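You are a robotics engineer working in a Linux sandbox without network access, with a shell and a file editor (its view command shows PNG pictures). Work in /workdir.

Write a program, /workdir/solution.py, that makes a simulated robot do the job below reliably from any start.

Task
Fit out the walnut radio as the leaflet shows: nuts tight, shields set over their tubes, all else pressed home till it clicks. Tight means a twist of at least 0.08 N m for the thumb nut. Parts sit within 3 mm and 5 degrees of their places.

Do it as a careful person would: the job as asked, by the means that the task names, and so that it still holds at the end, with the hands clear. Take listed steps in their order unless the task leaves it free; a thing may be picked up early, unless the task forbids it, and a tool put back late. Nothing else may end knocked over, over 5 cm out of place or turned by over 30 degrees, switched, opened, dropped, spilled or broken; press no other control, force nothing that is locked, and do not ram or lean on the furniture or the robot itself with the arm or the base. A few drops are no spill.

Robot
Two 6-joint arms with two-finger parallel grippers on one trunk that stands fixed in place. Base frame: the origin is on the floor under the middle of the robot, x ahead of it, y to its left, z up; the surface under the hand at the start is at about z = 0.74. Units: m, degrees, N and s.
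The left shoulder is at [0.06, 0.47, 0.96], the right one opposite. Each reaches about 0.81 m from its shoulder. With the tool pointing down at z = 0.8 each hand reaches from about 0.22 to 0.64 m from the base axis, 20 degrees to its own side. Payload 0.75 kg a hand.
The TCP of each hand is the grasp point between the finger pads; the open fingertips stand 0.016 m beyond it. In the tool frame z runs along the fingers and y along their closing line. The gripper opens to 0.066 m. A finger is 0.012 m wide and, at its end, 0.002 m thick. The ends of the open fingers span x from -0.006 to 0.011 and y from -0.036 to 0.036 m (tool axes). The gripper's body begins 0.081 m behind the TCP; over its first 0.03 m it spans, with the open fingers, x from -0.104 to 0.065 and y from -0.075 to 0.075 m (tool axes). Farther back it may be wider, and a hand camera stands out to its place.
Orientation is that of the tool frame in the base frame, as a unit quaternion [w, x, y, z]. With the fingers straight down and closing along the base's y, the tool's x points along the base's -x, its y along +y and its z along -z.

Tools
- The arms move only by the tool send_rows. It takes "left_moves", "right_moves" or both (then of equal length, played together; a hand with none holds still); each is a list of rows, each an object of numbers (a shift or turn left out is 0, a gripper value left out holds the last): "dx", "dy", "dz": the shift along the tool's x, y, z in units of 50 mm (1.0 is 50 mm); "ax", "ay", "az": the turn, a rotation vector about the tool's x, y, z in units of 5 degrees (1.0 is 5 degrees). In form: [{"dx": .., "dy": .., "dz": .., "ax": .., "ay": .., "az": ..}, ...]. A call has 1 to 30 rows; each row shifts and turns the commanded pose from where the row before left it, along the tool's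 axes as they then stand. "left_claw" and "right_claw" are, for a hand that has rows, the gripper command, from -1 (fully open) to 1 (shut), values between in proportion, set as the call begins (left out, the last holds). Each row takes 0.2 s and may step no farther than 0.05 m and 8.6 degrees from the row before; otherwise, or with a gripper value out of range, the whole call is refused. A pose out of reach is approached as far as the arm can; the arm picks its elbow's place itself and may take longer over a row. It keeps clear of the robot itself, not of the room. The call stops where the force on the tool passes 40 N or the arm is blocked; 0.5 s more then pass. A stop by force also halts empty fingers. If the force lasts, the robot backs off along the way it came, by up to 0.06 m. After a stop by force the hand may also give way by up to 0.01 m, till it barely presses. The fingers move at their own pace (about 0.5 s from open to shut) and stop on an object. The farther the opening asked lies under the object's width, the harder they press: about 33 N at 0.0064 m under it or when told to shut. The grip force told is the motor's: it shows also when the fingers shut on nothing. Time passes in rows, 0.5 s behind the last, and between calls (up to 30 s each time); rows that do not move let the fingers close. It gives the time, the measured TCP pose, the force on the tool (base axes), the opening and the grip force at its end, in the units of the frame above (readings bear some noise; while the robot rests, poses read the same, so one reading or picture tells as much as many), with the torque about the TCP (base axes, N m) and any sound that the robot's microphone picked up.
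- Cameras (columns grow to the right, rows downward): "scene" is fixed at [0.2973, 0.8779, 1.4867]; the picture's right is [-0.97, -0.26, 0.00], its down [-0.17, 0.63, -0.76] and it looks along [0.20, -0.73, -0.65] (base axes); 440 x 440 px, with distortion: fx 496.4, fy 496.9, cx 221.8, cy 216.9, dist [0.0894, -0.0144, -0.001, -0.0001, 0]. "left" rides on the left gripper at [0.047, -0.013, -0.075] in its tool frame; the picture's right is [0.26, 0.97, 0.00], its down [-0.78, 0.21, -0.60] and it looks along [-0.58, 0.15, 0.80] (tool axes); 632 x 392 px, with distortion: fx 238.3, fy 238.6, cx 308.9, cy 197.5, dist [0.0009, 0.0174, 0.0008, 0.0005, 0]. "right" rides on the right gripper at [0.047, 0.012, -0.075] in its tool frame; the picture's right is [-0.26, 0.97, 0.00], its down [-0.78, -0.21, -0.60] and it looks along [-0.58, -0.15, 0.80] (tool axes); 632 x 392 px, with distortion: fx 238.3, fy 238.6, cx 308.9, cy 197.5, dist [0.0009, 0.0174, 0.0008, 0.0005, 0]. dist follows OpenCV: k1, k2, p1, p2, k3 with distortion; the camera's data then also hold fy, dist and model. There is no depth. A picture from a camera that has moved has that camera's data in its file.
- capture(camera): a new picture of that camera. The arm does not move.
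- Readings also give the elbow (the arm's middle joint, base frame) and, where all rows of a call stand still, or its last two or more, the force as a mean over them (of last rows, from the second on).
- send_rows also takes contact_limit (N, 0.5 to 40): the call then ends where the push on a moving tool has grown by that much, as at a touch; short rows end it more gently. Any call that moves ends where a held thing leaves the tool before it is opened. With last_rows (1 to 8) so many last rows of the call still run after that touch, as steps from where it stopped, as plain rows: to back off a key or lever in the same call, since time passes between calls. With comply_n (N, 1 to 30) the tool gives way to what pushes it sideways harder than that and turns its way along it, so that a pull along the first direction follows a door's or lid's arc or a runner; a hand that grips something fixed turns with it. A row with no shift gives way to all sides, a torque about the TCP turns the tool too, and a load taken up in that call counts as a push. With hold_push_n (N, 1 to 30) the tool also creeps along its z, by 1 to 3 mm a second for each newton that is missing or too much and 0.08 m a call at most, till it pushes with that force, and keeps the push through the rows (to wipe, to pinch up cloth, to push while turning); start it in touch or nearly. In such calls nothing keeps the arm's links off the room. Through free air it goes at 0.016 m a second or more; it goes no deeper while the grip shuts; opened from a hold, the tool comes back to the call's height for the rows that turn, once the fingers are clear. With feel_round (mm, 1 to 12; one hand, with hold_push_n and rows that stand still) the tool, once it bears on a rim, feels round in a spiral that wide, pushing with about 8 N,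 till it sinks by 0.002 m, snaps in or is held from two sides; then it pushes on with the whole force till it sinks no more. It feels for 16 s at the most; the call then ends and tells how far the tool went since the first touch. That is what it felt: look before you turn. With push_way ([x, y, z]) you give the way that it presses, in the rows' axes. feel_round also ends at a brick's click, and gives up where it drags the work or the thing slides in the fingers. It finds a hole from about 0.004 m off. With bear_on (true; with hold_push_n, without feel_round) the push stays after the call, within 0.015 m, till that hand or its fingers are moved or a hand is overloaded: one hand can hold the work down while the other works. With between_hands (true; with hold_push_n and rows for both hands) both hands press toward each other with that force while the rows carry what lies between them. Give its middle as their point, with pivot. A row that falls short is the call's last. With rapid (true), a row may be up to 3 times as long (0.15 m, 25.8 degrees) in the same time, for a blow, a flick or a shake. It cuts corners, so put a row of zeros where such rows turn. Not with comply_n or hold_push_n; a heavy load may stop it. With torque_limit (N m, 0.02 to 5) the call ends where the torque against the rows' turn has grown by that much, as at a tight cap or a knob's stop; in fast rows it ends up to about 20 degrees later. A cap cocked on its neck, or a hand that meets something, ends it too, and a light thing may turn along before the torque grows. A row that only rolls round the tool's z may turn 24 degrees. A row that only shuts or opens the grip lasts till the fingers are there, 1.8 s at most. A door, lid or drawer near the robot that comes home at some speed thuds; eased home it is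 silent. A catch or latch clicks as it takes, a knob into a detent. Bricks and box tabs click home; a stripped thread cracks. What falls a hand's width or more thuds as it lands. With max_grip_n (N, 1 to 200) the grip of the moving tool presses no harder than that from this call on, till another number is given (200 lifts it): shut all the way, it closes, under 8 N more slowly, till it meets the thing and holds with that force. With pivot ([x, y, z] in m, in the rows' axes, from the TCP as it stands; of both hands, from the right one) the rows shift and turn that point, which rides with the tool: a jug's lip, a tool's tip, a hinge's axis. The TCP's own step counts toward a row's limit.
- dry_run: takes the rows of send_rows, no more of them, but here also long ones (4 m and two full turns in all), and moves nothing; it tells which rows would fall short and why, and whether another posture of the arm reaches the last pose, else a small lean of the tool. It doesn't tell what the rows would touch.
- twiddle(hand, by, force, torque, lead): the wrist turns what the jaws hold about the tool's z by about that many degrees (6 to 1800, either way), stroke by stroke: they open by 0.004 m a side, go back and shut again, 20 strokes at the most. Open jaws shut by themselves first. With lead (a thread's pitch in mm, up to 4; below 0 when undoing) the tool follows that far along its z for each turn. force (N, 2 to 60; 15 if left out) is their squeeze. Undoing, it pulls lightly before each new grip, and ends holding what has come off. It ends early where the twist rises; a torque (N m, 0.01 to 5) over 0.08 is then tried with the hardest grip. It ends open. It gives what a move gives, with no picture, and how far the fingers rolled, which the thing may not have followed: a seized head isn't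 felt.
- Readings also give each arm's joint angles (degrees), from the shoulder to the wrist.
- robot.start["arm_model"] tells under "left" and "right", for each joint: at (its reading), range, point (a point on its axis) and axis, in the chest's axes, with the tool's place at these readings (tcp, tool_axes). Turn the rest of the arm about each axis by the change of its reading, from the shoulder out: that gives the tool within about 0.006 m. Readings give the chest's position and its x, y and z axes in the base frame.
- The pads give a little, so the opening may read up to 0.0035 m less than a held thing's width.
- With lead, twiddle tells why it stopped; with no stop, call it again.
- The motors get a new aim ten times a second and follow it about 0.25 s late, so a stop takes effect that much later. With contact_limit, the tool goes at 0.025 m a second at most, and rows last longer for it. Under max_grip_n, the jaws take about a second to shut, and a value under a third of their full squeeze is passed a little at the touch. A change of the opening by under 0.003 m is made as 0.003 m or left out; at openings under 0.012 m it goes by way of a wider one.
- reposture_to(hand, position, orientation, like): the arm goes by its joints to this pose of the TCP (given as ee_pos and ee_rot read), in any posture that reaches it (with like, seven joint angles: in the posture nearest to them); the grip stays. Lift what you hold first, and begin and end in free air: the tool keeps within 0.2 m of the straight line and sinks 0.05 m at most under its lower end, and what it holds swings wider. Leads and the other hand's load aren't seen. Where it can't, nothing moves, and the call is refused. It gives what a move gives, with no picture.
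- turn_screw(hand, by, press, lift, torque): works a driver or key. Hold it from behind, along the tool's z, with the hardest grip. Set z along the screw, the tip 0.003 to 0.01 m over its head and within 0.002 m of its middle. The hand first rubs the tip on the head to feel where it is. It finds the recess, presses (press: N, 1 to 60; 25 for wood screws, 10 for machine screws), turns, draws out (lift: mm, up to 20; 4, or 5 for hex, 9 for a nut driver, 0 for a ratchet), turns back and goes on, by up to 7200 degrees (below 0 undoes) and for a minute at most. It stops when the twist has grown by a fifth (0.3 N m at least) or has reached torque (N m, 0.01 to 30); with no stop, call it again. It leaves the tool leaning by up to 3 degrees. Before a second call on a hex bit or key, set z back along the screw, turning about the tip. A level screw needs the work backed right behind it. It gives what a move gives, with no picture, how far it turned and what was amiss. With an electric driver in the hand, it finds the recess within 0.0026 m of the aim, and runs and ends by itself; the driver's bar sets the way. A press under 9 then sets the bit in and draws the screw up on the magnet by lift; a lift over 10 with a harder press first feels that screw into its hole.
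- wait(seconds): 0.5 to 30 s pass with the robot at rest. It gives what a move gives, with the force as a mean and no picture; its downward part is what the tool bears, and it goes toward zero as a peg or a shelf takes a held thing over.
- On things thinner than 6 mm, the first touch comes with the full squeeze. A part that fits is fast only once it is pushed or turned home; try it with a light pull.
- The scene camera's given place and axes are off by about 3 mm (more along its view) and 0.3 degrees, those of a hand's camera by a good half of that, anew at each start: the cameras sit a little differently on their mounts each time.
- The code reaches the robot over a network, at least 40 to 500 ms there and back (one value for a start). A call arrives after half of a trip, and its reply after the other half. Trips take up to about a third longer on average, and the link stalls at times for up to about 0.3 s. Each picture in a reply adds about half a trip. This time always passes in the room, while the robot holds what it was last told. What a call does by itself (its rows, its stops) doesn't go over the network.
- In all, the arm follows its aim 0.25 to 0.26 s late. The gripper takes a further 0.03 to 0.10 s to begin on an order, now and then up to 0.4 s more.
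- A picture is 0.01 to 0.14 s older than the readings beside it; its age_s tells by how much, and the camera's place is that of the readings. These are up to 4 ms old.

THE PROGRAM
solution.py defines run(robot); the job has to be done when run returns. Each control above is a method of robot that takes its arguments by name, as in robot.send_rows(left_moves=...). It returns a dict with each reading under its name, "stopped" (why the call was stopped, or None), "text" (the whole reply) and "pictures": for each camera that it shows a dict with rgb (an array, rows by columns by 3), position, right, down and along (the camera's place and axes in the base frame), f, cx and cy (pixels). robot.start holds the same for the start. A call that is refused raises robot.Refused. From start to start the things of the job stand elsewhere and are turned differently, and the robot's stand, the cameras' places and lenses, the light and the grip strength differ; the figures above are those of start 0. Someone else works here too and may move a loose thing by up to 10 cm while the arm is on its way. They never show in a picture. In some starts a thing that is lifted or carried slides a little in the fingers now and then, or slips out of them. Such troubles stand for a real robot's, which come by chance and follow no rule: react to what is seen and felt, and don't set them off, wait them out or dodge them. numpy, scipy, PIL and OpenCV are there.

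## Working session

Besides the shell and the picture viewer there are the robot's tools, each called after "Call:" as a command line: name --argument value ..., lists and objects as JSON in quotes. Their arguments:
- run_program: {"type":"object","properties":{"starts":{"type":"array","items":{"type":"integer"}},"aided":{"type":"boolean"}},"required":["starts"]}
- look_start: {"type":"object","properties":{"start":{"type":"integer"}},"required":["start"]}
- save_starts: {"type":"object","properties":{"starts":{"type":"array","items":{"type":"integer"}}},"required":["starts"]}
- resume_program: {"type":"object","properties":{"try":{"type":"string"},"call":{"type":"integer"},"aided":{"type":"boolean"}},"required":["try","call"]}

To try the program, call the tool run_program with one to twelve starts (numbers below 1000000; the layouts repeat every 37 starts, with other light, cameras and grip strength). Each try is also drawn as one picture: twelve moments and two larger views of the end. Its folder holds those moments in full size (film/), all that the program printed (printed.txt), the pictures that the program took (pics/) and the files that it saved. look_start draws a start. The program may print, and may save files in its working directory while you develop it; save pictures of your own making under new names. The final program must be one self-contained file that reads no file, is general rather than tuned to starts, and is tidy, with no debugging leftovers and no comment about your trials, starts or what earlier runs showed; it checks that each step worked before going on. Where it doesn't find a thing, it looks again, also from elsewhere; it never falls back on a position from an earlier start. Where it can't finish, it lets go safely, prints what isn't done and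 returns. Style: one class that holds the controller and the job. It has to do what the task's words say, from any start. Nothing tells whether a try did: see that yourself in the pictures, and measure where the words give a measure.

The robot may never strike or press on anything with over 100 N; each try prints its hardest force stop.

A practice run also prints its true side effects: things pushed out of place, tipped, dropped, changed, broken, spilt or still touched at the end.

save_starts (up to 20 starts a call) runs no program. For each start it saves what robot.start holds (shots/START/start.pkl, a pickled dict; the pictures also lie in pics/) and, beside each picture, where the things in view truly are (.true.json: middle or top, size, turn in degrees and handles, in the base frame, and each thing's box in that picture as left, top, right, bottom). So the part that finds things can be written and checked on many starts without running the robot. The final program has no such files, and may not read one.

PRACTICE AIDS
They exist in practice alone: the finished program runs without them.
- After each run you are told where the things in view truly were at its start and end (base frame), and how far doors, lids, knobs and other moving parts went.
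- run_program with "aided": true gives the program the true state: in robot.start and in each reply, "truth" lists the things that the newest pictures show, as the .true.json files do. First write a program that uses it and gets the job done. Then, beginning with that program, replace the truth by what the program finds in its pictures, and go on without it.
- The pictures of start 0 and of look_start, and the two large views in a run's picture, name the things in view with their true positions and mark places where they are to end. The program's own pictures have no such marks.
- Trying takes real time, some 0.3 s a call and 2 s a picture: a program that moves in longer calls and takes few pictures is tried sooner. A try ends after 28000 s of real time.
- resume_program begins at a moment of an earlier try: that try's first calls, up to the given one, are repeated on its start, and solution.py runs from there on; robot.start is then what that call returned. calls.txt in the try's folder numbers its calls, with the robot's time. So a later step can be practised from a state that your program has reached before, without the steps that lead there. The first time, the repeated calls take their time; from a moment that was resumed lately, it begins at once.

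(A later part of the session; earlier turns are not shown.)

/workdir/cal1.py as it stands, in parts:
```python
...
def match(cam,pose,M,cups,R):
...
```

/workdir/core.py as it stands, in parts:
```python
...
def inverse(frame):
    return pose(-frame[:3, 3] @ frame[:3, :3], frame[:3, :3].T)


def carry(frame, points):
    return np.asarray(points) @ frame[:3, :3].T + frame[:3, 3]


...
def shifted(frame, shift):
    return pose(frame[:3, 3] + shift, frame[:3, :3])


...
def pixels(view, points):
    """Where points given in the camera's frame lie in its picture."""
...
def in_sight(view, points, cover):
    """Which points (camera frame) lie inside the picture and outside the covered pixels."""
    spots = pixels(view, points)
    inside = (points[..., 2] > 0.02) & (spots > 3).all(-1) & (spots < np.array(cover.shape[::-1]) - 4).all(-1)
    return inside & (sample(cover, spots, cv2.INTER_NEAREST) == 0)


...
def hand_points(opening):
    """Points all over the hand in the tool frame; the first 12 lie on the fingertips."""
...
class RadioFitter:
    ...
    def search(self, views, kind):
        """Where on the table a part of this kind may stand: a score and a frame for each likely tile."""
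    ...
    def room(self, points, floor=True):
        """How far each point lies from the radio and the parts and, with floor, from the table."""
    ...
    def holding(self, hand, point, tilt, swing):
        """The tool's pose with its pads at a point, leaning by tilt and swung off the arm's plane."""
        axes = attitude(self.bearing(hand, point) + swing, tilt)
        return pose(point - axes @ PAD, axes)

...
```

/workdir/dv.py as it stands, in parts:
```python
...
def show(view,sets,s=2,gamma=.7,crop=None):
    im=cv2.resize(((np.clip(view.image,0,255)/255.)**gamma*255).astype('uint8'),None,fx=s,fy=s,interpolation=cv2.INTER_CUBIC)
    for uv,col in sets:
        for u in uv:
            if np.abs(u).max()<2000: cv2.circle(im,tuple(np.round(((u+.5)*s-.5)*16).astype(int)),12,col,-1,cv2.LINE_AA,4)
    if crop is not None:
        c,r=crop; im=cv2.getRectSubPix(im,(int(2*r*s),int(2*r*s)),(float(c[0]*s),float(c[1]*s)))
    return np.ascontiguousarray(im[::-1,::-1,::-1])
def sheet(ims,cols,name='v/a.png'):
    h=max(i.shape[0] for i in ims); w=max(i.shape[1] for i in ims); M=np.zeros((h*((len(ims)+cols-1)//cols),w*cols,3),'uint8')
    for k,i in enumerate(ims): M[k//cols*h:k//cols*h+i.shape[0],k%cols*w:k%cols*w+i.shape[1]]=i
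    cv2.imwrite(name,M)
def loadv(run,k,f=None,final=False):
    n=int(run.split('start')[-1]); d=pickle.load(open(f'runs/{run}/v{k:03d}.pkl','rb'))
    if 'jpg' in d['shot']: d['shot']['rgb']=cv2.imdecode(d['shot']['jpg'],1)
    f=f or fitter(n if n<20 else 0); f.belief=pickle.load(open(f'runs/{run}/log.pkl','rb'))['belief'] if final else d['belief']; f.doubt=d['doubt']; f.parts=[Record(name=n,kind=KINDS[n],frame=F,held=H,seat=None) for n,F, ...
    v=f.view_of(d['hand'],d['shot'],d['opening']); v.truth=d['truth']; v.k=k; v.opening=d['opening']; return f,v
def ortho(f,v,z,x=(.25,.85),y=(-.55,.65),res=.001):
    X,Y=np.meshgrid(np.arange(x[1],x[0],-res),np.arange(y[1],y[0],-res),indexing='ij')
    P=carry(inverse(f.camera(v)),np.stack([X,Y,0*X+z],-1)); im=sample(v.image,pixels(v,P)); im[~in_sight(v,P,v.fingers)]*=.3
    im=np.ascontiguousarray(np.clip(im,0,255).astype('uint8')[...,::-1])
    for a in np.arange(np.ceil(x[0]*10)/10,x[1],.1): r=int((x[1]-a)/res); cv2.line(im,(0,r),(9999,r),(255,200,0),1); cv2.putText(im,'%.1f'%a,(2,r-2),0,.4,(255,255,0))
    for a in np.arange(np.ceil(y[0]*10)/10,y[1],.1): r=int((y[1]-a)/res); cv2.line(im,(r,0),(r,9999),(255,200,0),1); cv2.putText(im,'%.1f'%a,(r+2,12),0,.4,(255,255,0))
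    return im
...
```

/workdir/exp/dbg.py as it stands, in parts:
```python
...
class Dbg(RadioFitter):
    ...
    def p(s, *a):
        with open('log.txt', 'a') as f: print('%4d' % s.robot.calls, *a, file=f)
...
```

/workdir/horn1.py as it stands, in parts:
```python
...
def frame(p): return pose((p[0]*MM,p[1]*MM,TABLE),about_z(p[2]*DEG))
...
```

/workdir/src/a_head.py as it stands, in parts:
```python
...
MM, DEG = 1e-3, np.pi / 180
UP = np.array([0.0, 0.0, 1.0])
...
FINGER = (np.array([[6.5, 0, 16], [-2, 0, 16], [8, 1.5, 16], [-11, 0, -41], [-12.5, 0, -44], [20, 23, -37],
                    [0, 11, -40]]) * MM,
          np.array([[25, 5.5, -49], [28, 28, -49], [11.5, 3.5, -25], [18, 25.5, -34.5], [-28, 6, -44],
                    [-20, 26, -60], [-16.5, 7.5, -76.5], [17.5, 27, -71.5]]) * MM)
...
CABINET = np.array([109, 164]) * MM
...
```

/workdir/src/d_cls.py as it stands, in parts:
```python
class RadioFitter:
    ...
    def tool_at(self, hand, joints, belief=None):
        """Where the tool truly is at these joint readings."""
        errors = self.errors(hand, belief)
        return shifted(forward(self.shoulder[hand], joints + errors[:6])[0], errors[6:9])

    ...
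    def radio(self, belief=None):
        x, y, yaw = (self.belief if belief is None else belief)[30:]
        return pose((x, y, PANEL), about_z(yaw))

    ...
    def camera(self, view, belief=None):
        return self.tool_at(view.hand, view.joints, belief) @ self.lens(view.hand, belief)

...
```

View /workdir/v/a.png

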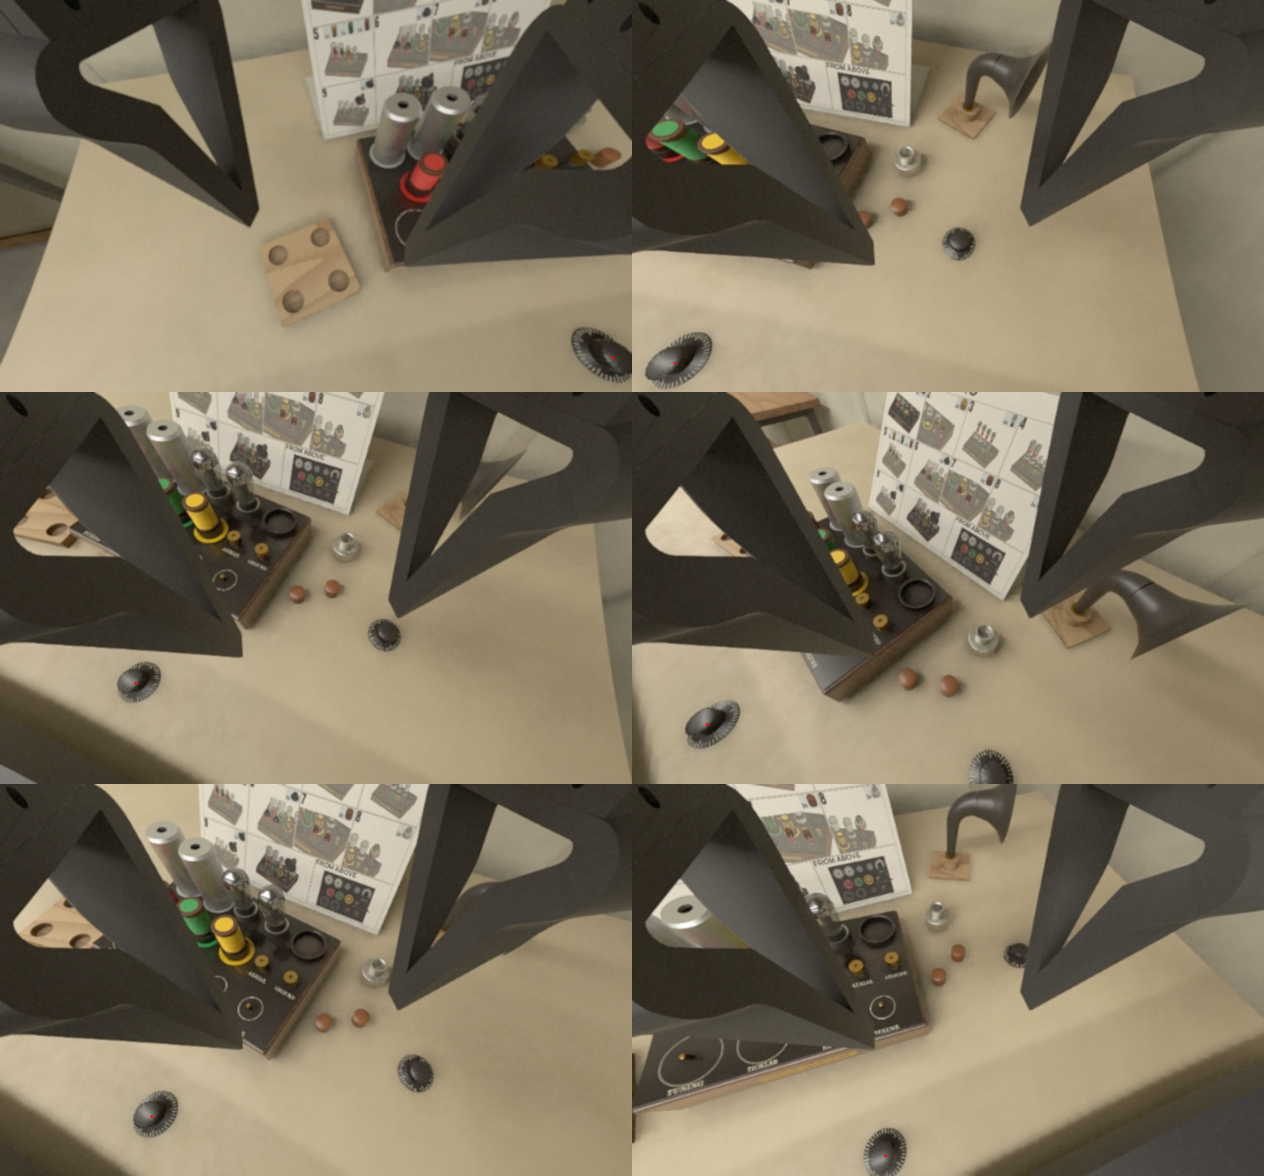

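```bash
cd /workdir; cat > t21.py <<'E'
from dv import *
ims=[]
for k in (177,180,183,186,189,191,195):
    f,v=loadv('035_start17',k)
    print(k,f.camera(v)[:3,3])
    ims.append(ortho(f,v,.74,x=(.05,.4),y=(-.3,.3),res=.001))
sheet(ims,2)
E
python3 t21.py
```

```text
177 [ 0.3248 -0.2443  1.1213]
180 [ 0.2873 -0.0938  1.1213]
183 [0.3255 0.2443 1.1213]
186 [0.2873 0.0962 1.1224]
189 [0.2739 0.3565 1.1212]
191 [0.313  0.3002 1.1241]
195 [ 0.2729 -0.3546  1.1197]
```

View /workdir/v/a.png

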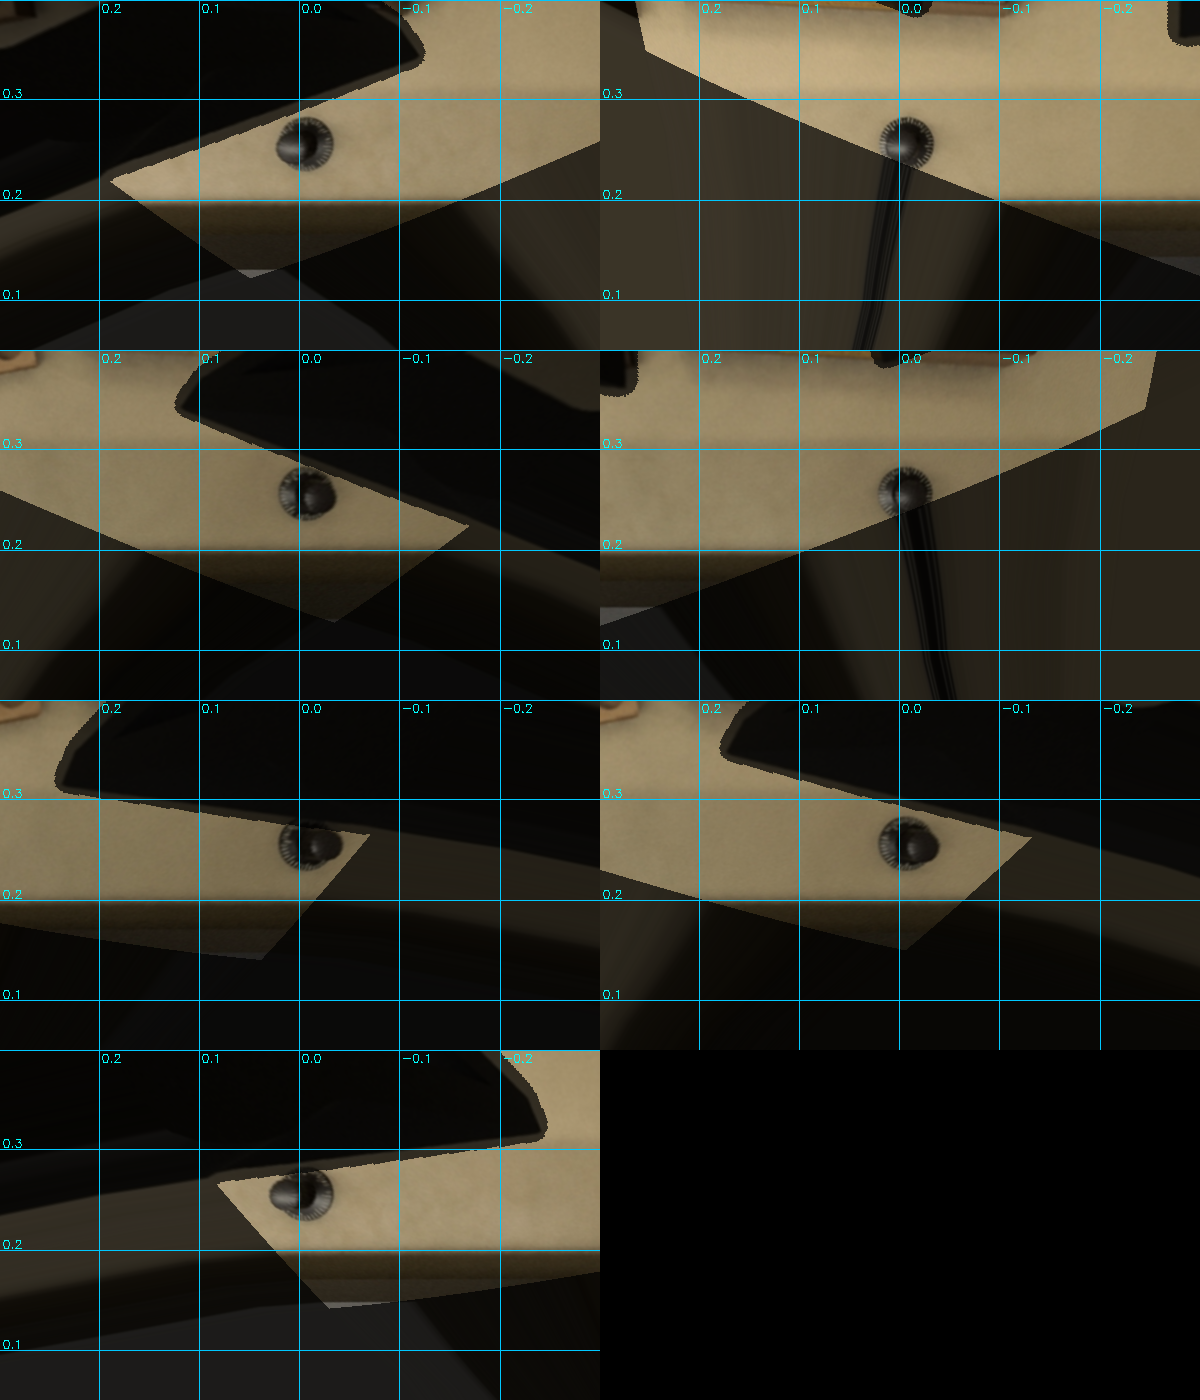

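```bash
cd /workdir; nproc; grep -n -B16 -A32 "in the way" runs/035_start8/log.txt | cut -c1-200 | grep -v search; cat t13.py
```

```text
2
547- 611  pushed 2 [ 0.2 -0.   0.8 -0.1  0. ] F[-4 -5  5] T0.01 w24.7 g33
548- 614  panel v166 True 0.84 n238 tool shift [-0.2  0.  -0. ]
549- 614  v166 knob  w1.04 sc0.61 sh0.87 d[ 0.3  0.2 -0.1] lean[0.3 0.3]
550- 614 INSPECT knob 0.9
551- 615 TRUE knob [-1.  -0.6  1. ] 26.0
552- 615 STEP 14 knob (-64, -110) t=1477
553- 615 TAKE knob right [ 549. -179.  740.] cost 0.4 tilt 8 swing 0 rise 0
554- 616  anchor [-0.1 -0.1  0.6] [ -8  14 -20   2  20   3]
555- 618  v168 knob  w1.02 sc0.60 sh0.85 d[-3.6  3.7 -1.3] lean[ 0.2 -0. ]
556- 620  v169 knob  w1.02 sc0.61 sh0.89 d[ 0.1  0.4 -0.2] lean[ 0.3 -0.1]
557- 622    dq [-27 -37  -5 -10  31 -43] [22 42  3  1 -6  8]
558- 623    dq [-35 -33  13  -2 -15 -45] [39 59 -2  2 -2 15]
559- 624    dq [-35 -23   0   1   9 -11] [57 70 -3  2 -4 17]
560- 625    dq [-35 -11 -13 -14   2 -28] [74 76  3  4 -5 21]
561- 626    dq [-40  -9 -13   2   8 -16] [94 80  8  3 -7 23]
562- 626  settled in 5 [ 2.  -2.3  3.7] [ 2.7 -2.5  2.7] [ 2.2 -2.7  2.2] [ 3.  -2.7  1.7] [ 2.7 -2.9  1.5]
563: 628 ## TROUBLE 628 knob: something is in the way
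564- 629  anchor [ 0.2  0.1 -0.2] [0 0 0 0 0 0]
565- 631  panel v170 True 0.81 n283 tool shift [-1.3  0.9  0. ]
569- 656 ## survey v171-182 17 37s
570- 656 TAKE knob right [ 549. -179.  740.] cost 0.4 tilt 8 swing 0 rise 0
571- 658  anchor [0. 0. 0.] [ 2 14  6  4 12  4]
572- 660  v183 knob  w0.98 sc0.56 sh0.85 d[-3.1  3.6 -1.7] lean[ 0.2 -0. ]
573- 662  v184 knob  w1.07 sc0.63 sh0.91 d[-0.5  0.3  0.5] lean[ 0.3 -0. ]
574- 664    dq [-25 -23   4 -30  -1   4] [16 47  1 10 10  6]
575- 665    dq [-26 -13  -5 -25   9 -10] [29 53  3 13  7  8]
576- 666    dq [-35  -8  16 -12 -21   6] [46 58 -4 15 13  7]
577- 667    dq [-34  -4   5  -6   9   7] [63 60 -6 16 10  6]
578- 668    dq [-34  -5   6  -4   8  -9] [80 62 -8 17  8  7]
579- 669    dq [-30   3 -13 -15  33   2] [96 60 -3 19  0  7]
580- 670    dq [-30   2  -9 -15  31   3] [110  59   1  21  -8   6]
581- 671    dq [-36   5  -8   0   2 -71] [128  57   4  21  -8  14]
582- 671  settled in 8 [ 2.3 -2.6  2.1] [ 2.1 -2.6  1.5] [ 2.  -3.2  0.1] [ 1.4 -3.3  0.1] [ 1.4 -3.3  0.1] [ 1.3 -3.2  0.2] [ 1.2 -3.2  0.2] [ 2.  -3.  -0.1]
583- 674  v185 knob HELD w0.78 sc0.47 sh0.77 d[-0.5 -0.3  0.3] lean[2.1 0.5] | w0.79 sc0.47 sh0.77 d[-0.5 -0.4  0.2] lean[2.4 0.9]
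584- 676  v186 knob HELD w0.82 sc0.45 sh0.74 d[-0.1 -0.1  0.3] lean[-0.  -0.2] | w0.87 sc0.44 sh0.79 d[-0.5 -0.5  1.3] lean[-0.3 -0.4]
585- 676  panel v186 True 0.80 n132 tool shift [ 0.5 -0.1 -0. ]
586- 678  v187 knob HELD w0.87 sc0.47 sh0.81 d[-0.1 -0.1  0.3] lean[ 0.  -0.1] | w0.94 sc0.48 sh0.84 d[-0.3 -0.4  0.9] lean[-0.2 -0.4]
587- 678  panel v187 True 0.81 n118 tool shift [ 0.2 -0.2  0. ]
588- 680  v188 knob HELD w0.86 sc0.48 sh0.86 d[-0.1 -0.   0.1] lean[ 0.1 -0. ] | w0.89 sc0.48 sh0.81 d[-0.2 -0.2  0.5] lean[-0.2 -0.4]
589- 680  panel v188 True 0.85 n105 tool shift [ 0.  0. -0.]
590- 681    dq [ 28  29 -24  12   6 -14] [17 18  3 12  1 12]
591- 682    dq [ 16  20  -5   4 -40  29] [10  8  5 11 12  8]
592- 683    dq [ 14  19   4   3 -22  28] [ 2 -2  4 11 17  4]
593- 684    dq [-1 16 11  6  0 11] [  3 -10  -1  10  17   2]
594- 685    dq [  0   8  20   7 -27  12] [  3 -14  -9   9  24   0]
595- 685  settled in 5 [-1.9  2.3 -1.5] [-0.4  2.  -1.4] [-1.   1.  -1.9] [-0.8 -0.8 -2. ] [-0.5 -0.2 -1.7]
from dv import *
np.set_printoptions(precision=1,suppress=True)
ims=[]
for run,k in (('034_start5',127),('034_start7',175)):
    f,v=loadv(run,k); T=f.tool_at(v.hand,v.joints); f.joints[v.hand]=v.joints; print(run,v.hand,v.joints/DEG,carry(inverse(f.radio()),T[:3,3])*1e3,'tilt',np.degrees(np.arccos(-T[2,2])))
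    P=hand_points(round(v.opening,3))
    for dz in (0,4,8,12,16,20):
        g=f.room(carry(shifted(T,-dz*MM*UP),P))[12:]; print(dz,'%.1f'%(g.min()*1e3),P[12:][g.argmin()]*1e3,carry(inverse(f.radio())@shifted(T,-dz*MM*UP),P[12:][g.argmin()])*1e3)
    ims.append(show(v,[],s=1.2))
sheet(ims,2)
```

```bash
cd /workdir; cat > t13.py <<'E'
from dv import *
np.set_printoptions(precision=1,suppress=True)
ims=[]
for run,k in (('035_start8',184),('035_start8',185)):
    f,v=loadv(run,k); T=f.tool_at(v.hand,v.joints); f.joints[v.hand]=v.joints; print(run,v.hand,v.opening,v.joints/DEG,carry(inverse(f.radio()),T[:3,3])*1e3,'tilt',np.degrees(np.arccos(-T[2,2])))
    print([(p.name,carry(inverse(f.radio()),p.frame[:3,3])*1e3) for p in f.parts if p.name in('knob','driver','horn')])
    print((inverse(f.radio())@T)[:3,:3].round(2))
    P=hand_points(round(v.opening,3))
    for dz in (0,4,8,12,16,20):
        g=f.room(carry(shifted(T,-dz*MM*UP),P))[12:]; print(dz,'%.1f'%(g.min()*1e3),P[12:][g.argmin()]*1e3,carry(inverse(f.radio())@shifted(T,-dz*MM*UP),P[12:][g.argmin()])*1e3)
    C=inverse(f.camera(v))
    cor=[np.linspace((a*CABINET[0],b*CABINET[1],0),(c*CABINET[0],d*CABINET[1],0),60) for a,b,c,d in((-1,-1,1,-1),(-1,-1,-1,1),(1,-1,1,1))]
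    ims.append(show(v,[(pixels(v,carry(C@f.radio(),np.vstack(cor))),(255,0,0)),(pixels(v,carry(C@T,P[P[:,2]>-.07])),(0,255,0))],s=2))
sheet(ims,1)
E
python3 t13.py
```

```text
035_start8 right 0.0418 [31.1 49.5 65.8  1.6 54.1  0.4] [  82.7 -204.4  -18. ] tilt 7.925201084909678
[('knob', array([-64., -45.,   1.])), ('knob', array([  82.2, -203.9,  -61.7])), ('driver', array([ 151.7, -247.4,  -60. ])), ('horn', array([ 287.6, -294.5,  -54. ]))]
[[-0.8 -0.6  0.1]
 [-0.6  0.8  0.1]
 [-0.1 -0.  -1. ]]
0 18.0 [  0.  29. -16.] [  64.1 -182.    -2.1]
4 18.0 [  0.  29. -16.] [  64.1 -182.    -6.1]
8 16.8 [  8.  41. -36.] [  48.5 -178.4    8.6]
12 15.1 [  8.  41. -36.] [  48.5 -178.4    4.6]
16 13.1 [  4.  45. -44.] [  48.5 -173.5    9. ]
20 10.4 [-28.  29. -44.] [  83.6 -168.2    9.5]
035_start8 right 0.025 [32.8 48.9 65.   1.8 56.4  0.6] [  70.5 -191.3   -9. ] tilt 6.934798236453836
[('knob', array([-64., -45.,   1.])), ('knob', array([  81.6, -203.7,  -61.2])), ('driver', array([ 151.7, -247.4,  -60. ])), ('horn', array([ 287.6, -294.5,  -54. ]))]
[[-0.8 -0.6  0.1]
 [-0.6  0.8  0.1]
 [-0.1  0.  -1. ]]
0 13.1 [-8.  12.5 -8. ] [  68.6 -177.1   -0.1]
4 12.4 [  0.   20.5 -16. ] [  56.7 -176.1    2.9]
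8 12.1 [  0.   20.5 -16. ] [  56.7 -176.1   -1.1]
12 12.1 [  0.   20.5 -16. ] [  56.7 -176.1   -5.1]
16 12.1 [  0.   20.5 -16. ] [  56.7 -176.1   -9.1]
20 10.5 [  8.   32.5 -36. ] [  41.3 -172.7    5.8]
```

View /workdir/v/a.png

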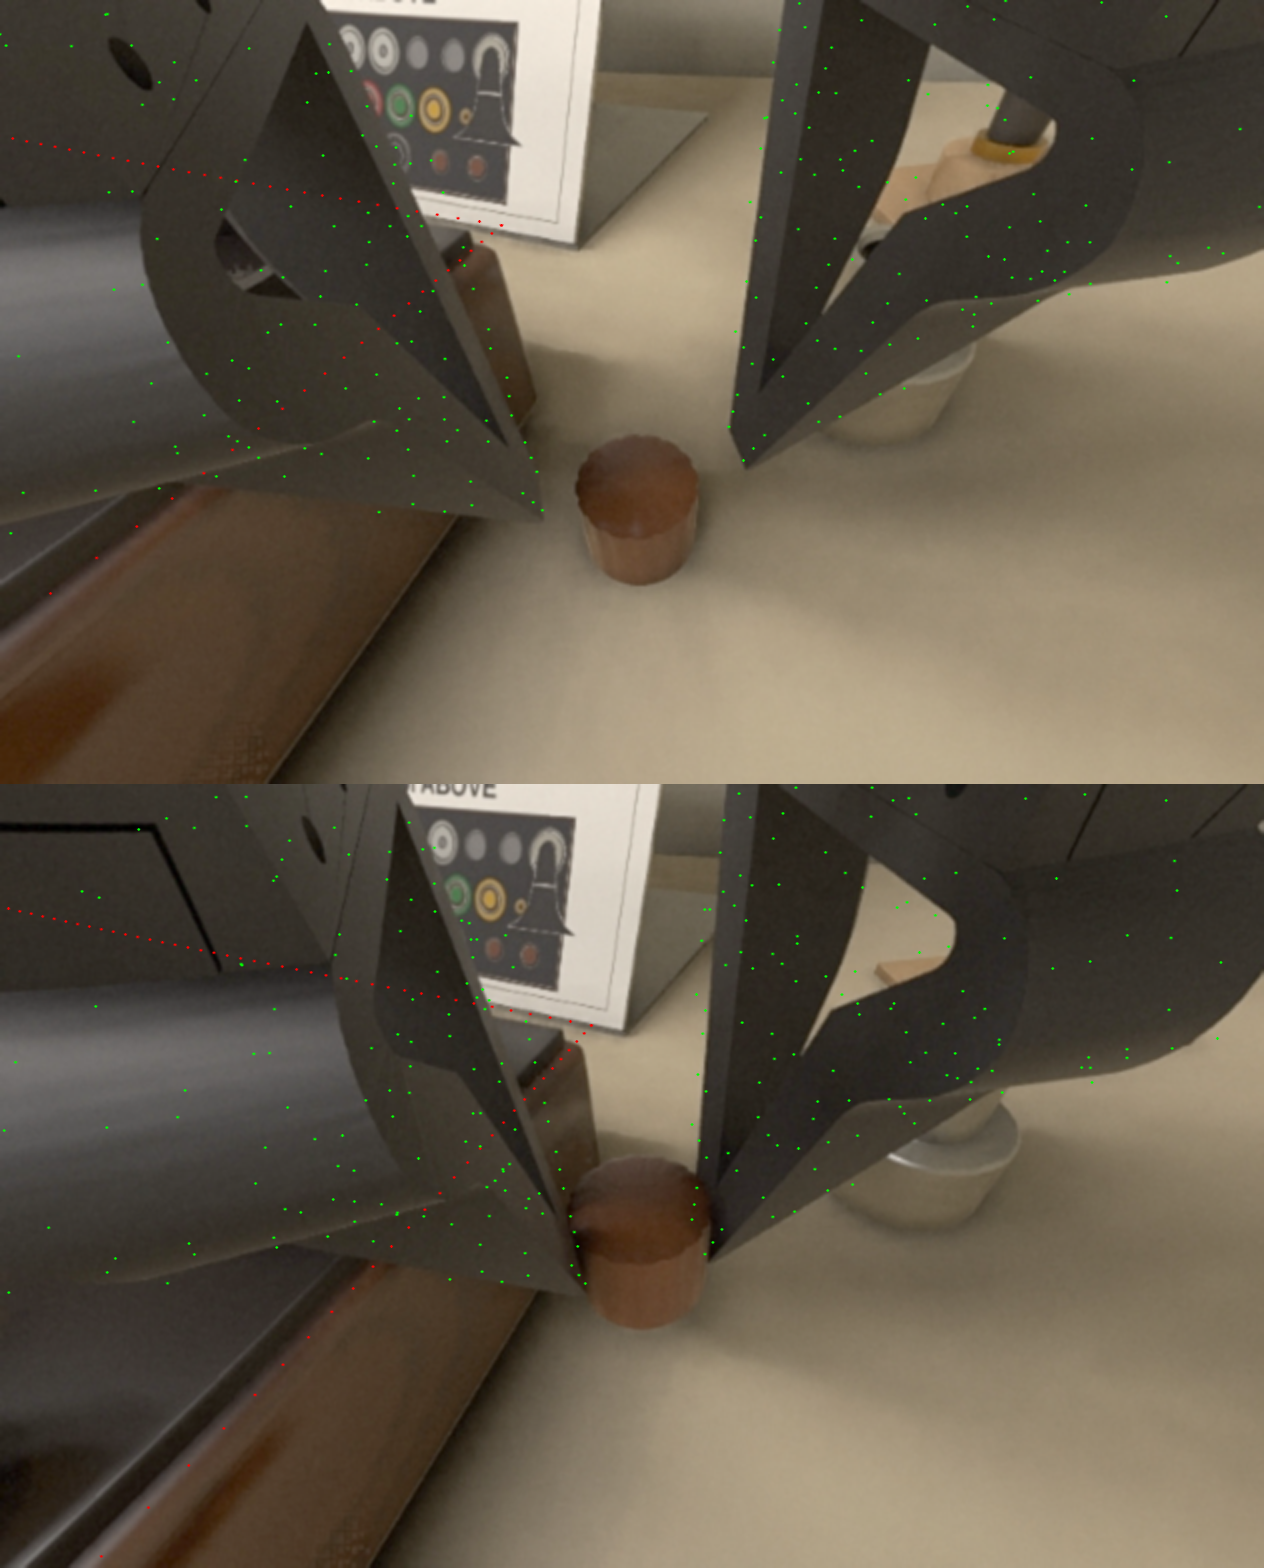

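```bash
cd /workdir; ls -d runs/03[1-5]_* | tr '\n' ' '; cat > t22.py <<'E'
from dv import *
def ray(f,v,px,z):
    u=np.array([632-1-((px[0]+.5)/2-.5),392-1-((px[1]+.5)/2-.5)])
    p=cv2.undistortPoints(u[None,None],np.array([[v.focal[0],0,v.centre[0]],[0,v.focal[1],v.centre[1]],[0,0,1]]),v.dist)[0,0]
    C=f.camera(v); d=C[:3,:3]@np.r_[p,1]; return C[:3,3]+d*(z-C[2,3])/d[2]
f,v=loadv('035_start8',184)
for px in ((578,245),(440,222),(708,113)):
    P=ray(f,v,px,.74); print(P,carry(inverse(f.radio()),P))
ims=[]
for run in ('035_start8','035_start17','035_start15','035_start4','034_start7','034_start3'):
    best=None
    for k in range(1,28):
        f,v=loadv(run,k,final=False)
        if k<15: continue
        P=carry(inverse(f.camera(v))@f.radio(),np.array([[.17,y,-.06] for y in np.linspace(-.2,-.1,5)]+[[.25,y,-.06] for y in np.linspace(-.2,-.1,5)]))
        n=in_sight(v,P,v.fingers).sum()-f.camera(v)[1,3]
        if best is None or n>best[0]: best=n,f,v
    _,f,v=best; print(run,v.k,f.belief[30:32],f.belief[32]/DEG)
    ims.append(ortho(f,v,.74,x=(.55,.95),y=(-.3,.3)))
sheet(ims,2)
E
python3 t22.py
```

```text
runs/031_start0 runs/031_start14 runs/031_start2 runs/031_start7 runs/032_start2 runs/033_start0 runs/033_start14 runs/033_start2 runs/033_start7 runs/034_start15 runs/034_start3 runs/034_start5 runs/034_start7 runs/035_start15 runs/035_start17 runs/035_start4 runs/035_start8 [ 0.6706 -0.1086  0.74  ] [ 0.2016 -0.128  -0.06  ]
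[ 0.6762 -0.0335  0.74  ] [ 0.2016 -0.0527 -0.06  ]
[ 0.8619 -0.1306  0.74  ] [ 0.394  -0.1357 -0.06  ]
035_start8 17 [0.4786 0.0349] -4.032765953826547
035_start17 17 [0.4962 0.0518] -3.4439918173391444
035_start15 27 [0.5523 0.0393] -1.1202553436312308
035_start4 16 [0.503  0.0597] 4.775834914120438
034_start7 17 [0.4863 0.0335] 1.1698086801672545
034_start3 15 [0.5622 0.0452] 0.37143569743962424
```

View /workdir/v/a.png

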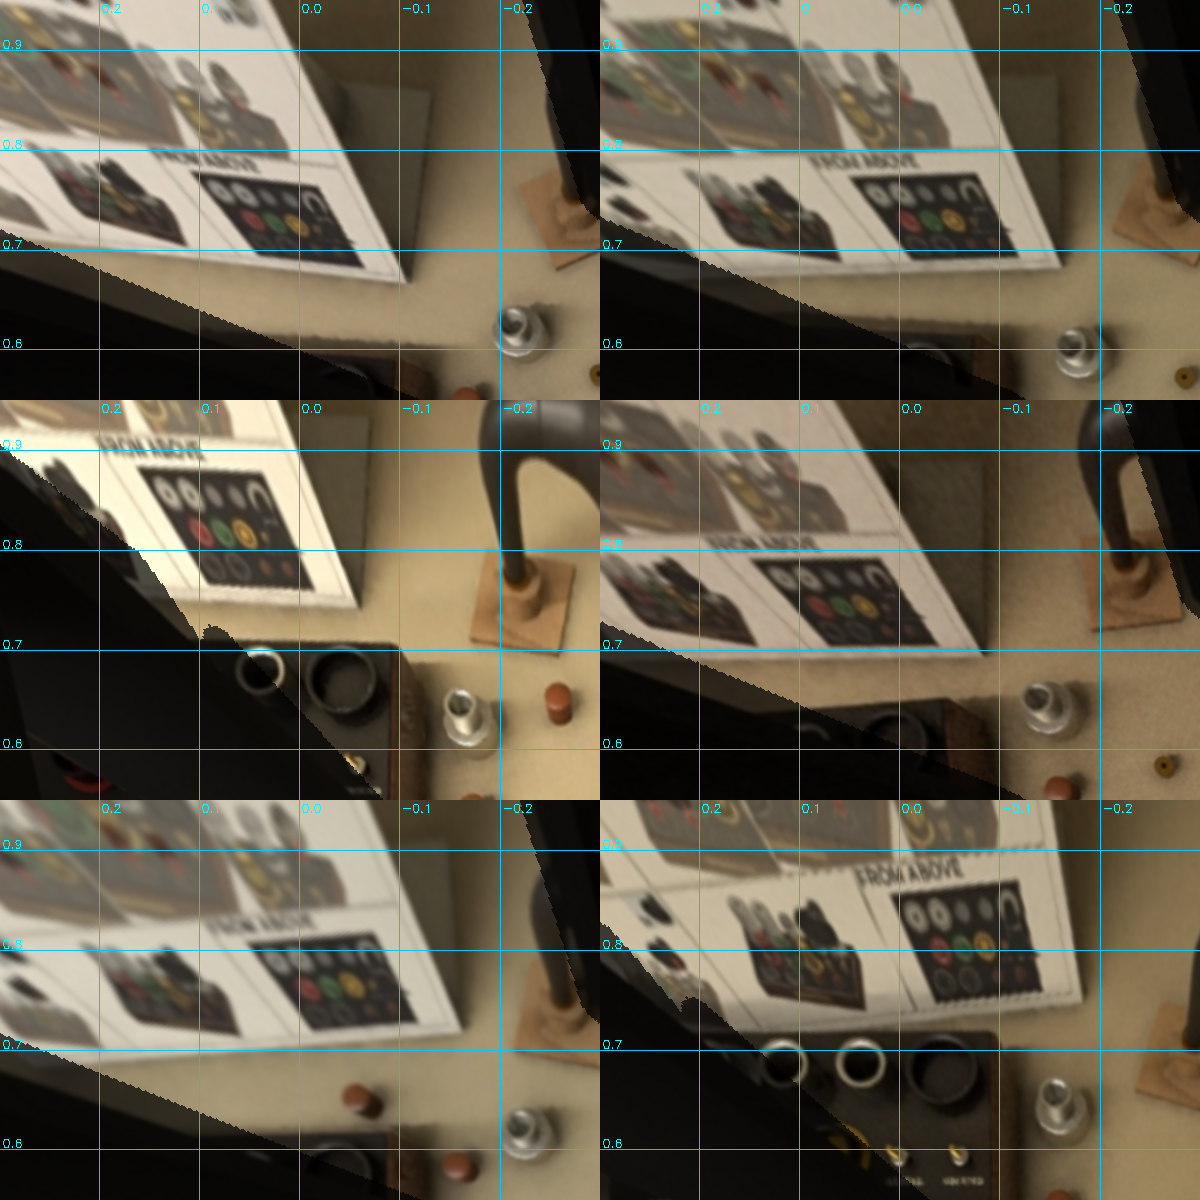

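```bash
cd /workdir; cat > t23.py <<'E'
from dv import *
import re
np.set_printoptions(precision=1,suppress=True)
def pts(op,extra):
    P=np.vstack(list(FINGER)+[np.array(extra).reshape(-1,3)*MM]) if len(extra) else None
    if P is None: return hand_points(op)[12:]
    Q=np.linspace(P[:,None],P[None],12).reshape(-1,3); Q=Q[Q[:,2]<0]
    return np.vstack([(Q+(0,op/2,0))*(1,s,1) for s in (1,-1)])
for run in sorted(glob.glob('runs/03[3-5]_*')):
    L=open(run+'/log.txt').read().split('\n')
    for i,l in enumerate(L):
        m=re.search(r'TAKE (.*) (left|right) \[.*tilt (\S+) swing (\S+) rise (\S+)',l)
        if not m: continue
        vs=[];st=None
        for l2 in L[i+1:i+20]:
            if 'settled' in l2: st=l2;break
            if 'TROUBLE' in l2: break
            mm=re.match(r'\s*\d+\s+v(\d+)',l2)
            if mm: vs.append(int(mm[1]))
        if not st or len(vs)<2: continue
        f,v=loadv(run[5:],vs[1]); T0=f.tool_at(v.hand,v.joints)
        part=min([p for p in f.parts if p.name==m[1]],key=lambda p:np.linalg.norm(p.frame[:2,3]-T0[:2,3]))
        k=part.kind; T=f.holding(v.hand,carry(part.frame,(k.grip+float(m[5])*MM)*UP),float(m[3])*DEG,float(m[4])*DEG)
        f.parts=[p for p in f.parts if p is not part]; op=round(k.width+.016,3)
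        out=[]
        for extra in ([],[(0,0,0)],[(-20,23,-37)]):
            P=pts(op,extra); g=f.room(carry(T,P),floor=False); out.append('%.1f %s'%(g.min()*1e3,(P[g.argmin()]*1e3).round()))
        if g.min()<.008: print(run[5:],m[1],m[3],m[4],carry(inverse(f.radio()),part.frame[:3,3])[:2]*1e3,' | '.join(out),st[14:18],st[st.rfind('['):])
E
python3 t23.py
```

```text
033_start0 nut 24 -15 [  77.6 -374.7] 17.8 [-106.  -27.  -81.] | 7.7 [ 17.  31. -14.] | 7.7 [ 17.  31. -14.] in 3 [0.3 0.7 0.9]
033_start0 tube 32 45 [-78.1 294.7] 7.7 [ 28.  42. -48.] | 5.3 [ 23.  47. -31.] | 5.3 [ 23.  47. -31.] in 2 [-0.1 -0.5  0.4]
033_start0 shield 40 15 [113.4 228.4] 7.5 [ 16.  52. -28.] | 5.1 [ 16.  53. -25.] | 5.1 [ 16.  53. -25.] in 1 [ 0.5 -1.1  1.3]
033_start14 nut 12 0 [  11.3 -322.7] 22.5 [-106.  -27.  -81.] | 5.6 [13. 29. -8.] | 5.6 [13. 29. -8.] in 1 [-0.3  0.2  0.1]
033_start14 tube 48 45 [-148.2 -116.4] 5.0 [ 12. -38.  -4.] | 4.6 [ 13. -35.  -2.] | 4.6 [ 13. -35.  -2.] in 1 [ 0.3 -0.2 -0.4]
033_start14 dial 40 45 [-100.5 -243.9] 6.4 [ 12. -34.  -4.] | 6.9 [ 11. -31.  -3.] | 6.9 [ 11. -31.  -3.] in 1 [ 0.7 -0.7  0.6]
033_start14 knob 8 0 [  32.  -212.1] 13.0 [  4.  45. -44.] | 8.4 [-15.  40. -39.] | 2.5 [-20.  44. -37.] in 1 [-0.8  0.2 -0.7]
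033_start2 nut 0 0 [  20.6 -367.5] 36.1 [ 16.  34. -16.] | 7.1 [ 7. 29. -7.] | 7.1 [ 7. 29. -7.] in 1 [ 0.3  0.6 -0.2]
034_start15 tube 40 -45 [-111.1  231.1] 8.3 [ 16. -42. -16.] | 6.7 [ 14. -47. -25.] | 6.7 [ 14. -47. -25.] in 2 [0.8 0.  0.3]
034_start15 dial 0 0 [ -94.  -218.1] 16.3 [-28.  30. -44.] | 12.4 [-15.  41. -39.] | 6.2 [-20.  46. -37.] in 1 [-0.1  0.  -0.5]
034_start3 knob 20 0 [ -32.7 -208.6] 15.8 [ -4.  45. -48.] | 11.5 [-15.  40. -39.] | 6.0 [-20.  44. -37.] in 1 [0.5 0.6 1.3]
034_start5 nut 16 0 [  50.7 -304.9] 21.9 [ 16.  30. -16.] | 4.9 [11. 26. -8.] | 4.9 [11. 26. -8.] in 1 [0.1 0.3 0.4]
034_start5 nut 12 45 [  62.6 -373.9] 20.9 [-106.  -27.  -81.] | 8.4 [ 7. 29. -7.] | 7.3 [-9. 26. -3.] in 2 [ 0.1  0.3 -0.1]
034_start5 knob 20 0 [   7.6 -208.7] 18.8 [ -4.  45. -48.] | 13.5 [-15.  40. -39.] | 7.4 [-20.  44. -37.] in 4 [ 0.   0.2 -0.4]
034_start7 dial 44 60 [ -79.1 -224. ] 11.1 [ 65.  28. -66.] | 7.2 [14. 33. -8.] | 7.2 [14. 33. -8.] in 1 [-0.9 -0.5 -0.9]
034_start7 knob 12 15 [  89.5 -200.2] 10.2 [ 20. -45. -36.] | 4.6 [-13.  38. -32.] | -1.9 [-18.  42. -32.] in 6 [ 0.7 -2.4  0.7]
035_start15 tube 52 -45 [-123.5  303.1] 3.8 [ 16. -46. -28.] | 1.5 [ 16. -47. -25.] | 1.5 [ 16. -47. -25.] in 1 [ 0.2  0.6 -0.5]
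035_start15 dial 0 0 [ -94.4 -217.8] 16.3 [-28.  30. -44.] | 12.4 [-15.  41. -39.] | 6.2 [-20.  46. -37.] in 1 [-0.3 -0.4 -0.1]
035_start17 nut 4 0 [  -3.8 -430.1] 28.2 [12. 30. -4.] | 3.8 [-7. 25. -5.] | 3.8 [-7. 25. -5.] in 4 [0.6 0.2 0.3]
035_start17 nut 4 0 [  -6.7 -429.7] 26.6 [12. 30. -4.] | 4.2 [-2. 20. -5.] | 4.7 [13. 30. -7.] in 1 [ 0.6 -0.4 -0.4]
035_start4 nut 8 0 [-122.8 -407.8] 55.1 [-8. 18. -8.] | 8.4 [-1. 25. -5.] | 7.1 [-9. 26. -3.] in 1 [0.3 0.2 0.2]
035_start8 nut 8 0 [ 117.4 -327.1] 32.2 [ 16.  34. -16.] | 7.0 [ 7. 29. -7.] | 7.0 [ 7. 29. -7.] in 1 [0.2 0.3 0.3]
035_start8 dial 44 45 [  -3.6 -219. ] 19.3 [ 12. -34.  -4.] | 6.6 [ 14. -33.  -8.] | 6.6 [ 14. -33.  -8.] in 1 [-0.3 -0.2 -0.1]
035_start8 knob 8 0 [  68.2 -261. ] 8.7 [12. 33. -4.] | 4.6 [-9. 23. -0.] | 4.6 [-9. 23. -0.] in 1 [0.7 0.9 0.8]
035_start8 knob 8 0 [  82.4 -204.7] 10.2 [-28.  29. -44.] | 3.6 [-15.  40. -39.] | -2.1 [-18.  42. -32.] in 5 [ 2.7 -2.9  1.5]
035_start8 knob 8 0 [  82.2 -203.9] 9.5 [-28.  29. -44.] | 2.8 [-15.  40. -39.] | -2.8 [-18.  42. -32.] in 8 [ 2.  -3.  -0.1]
```

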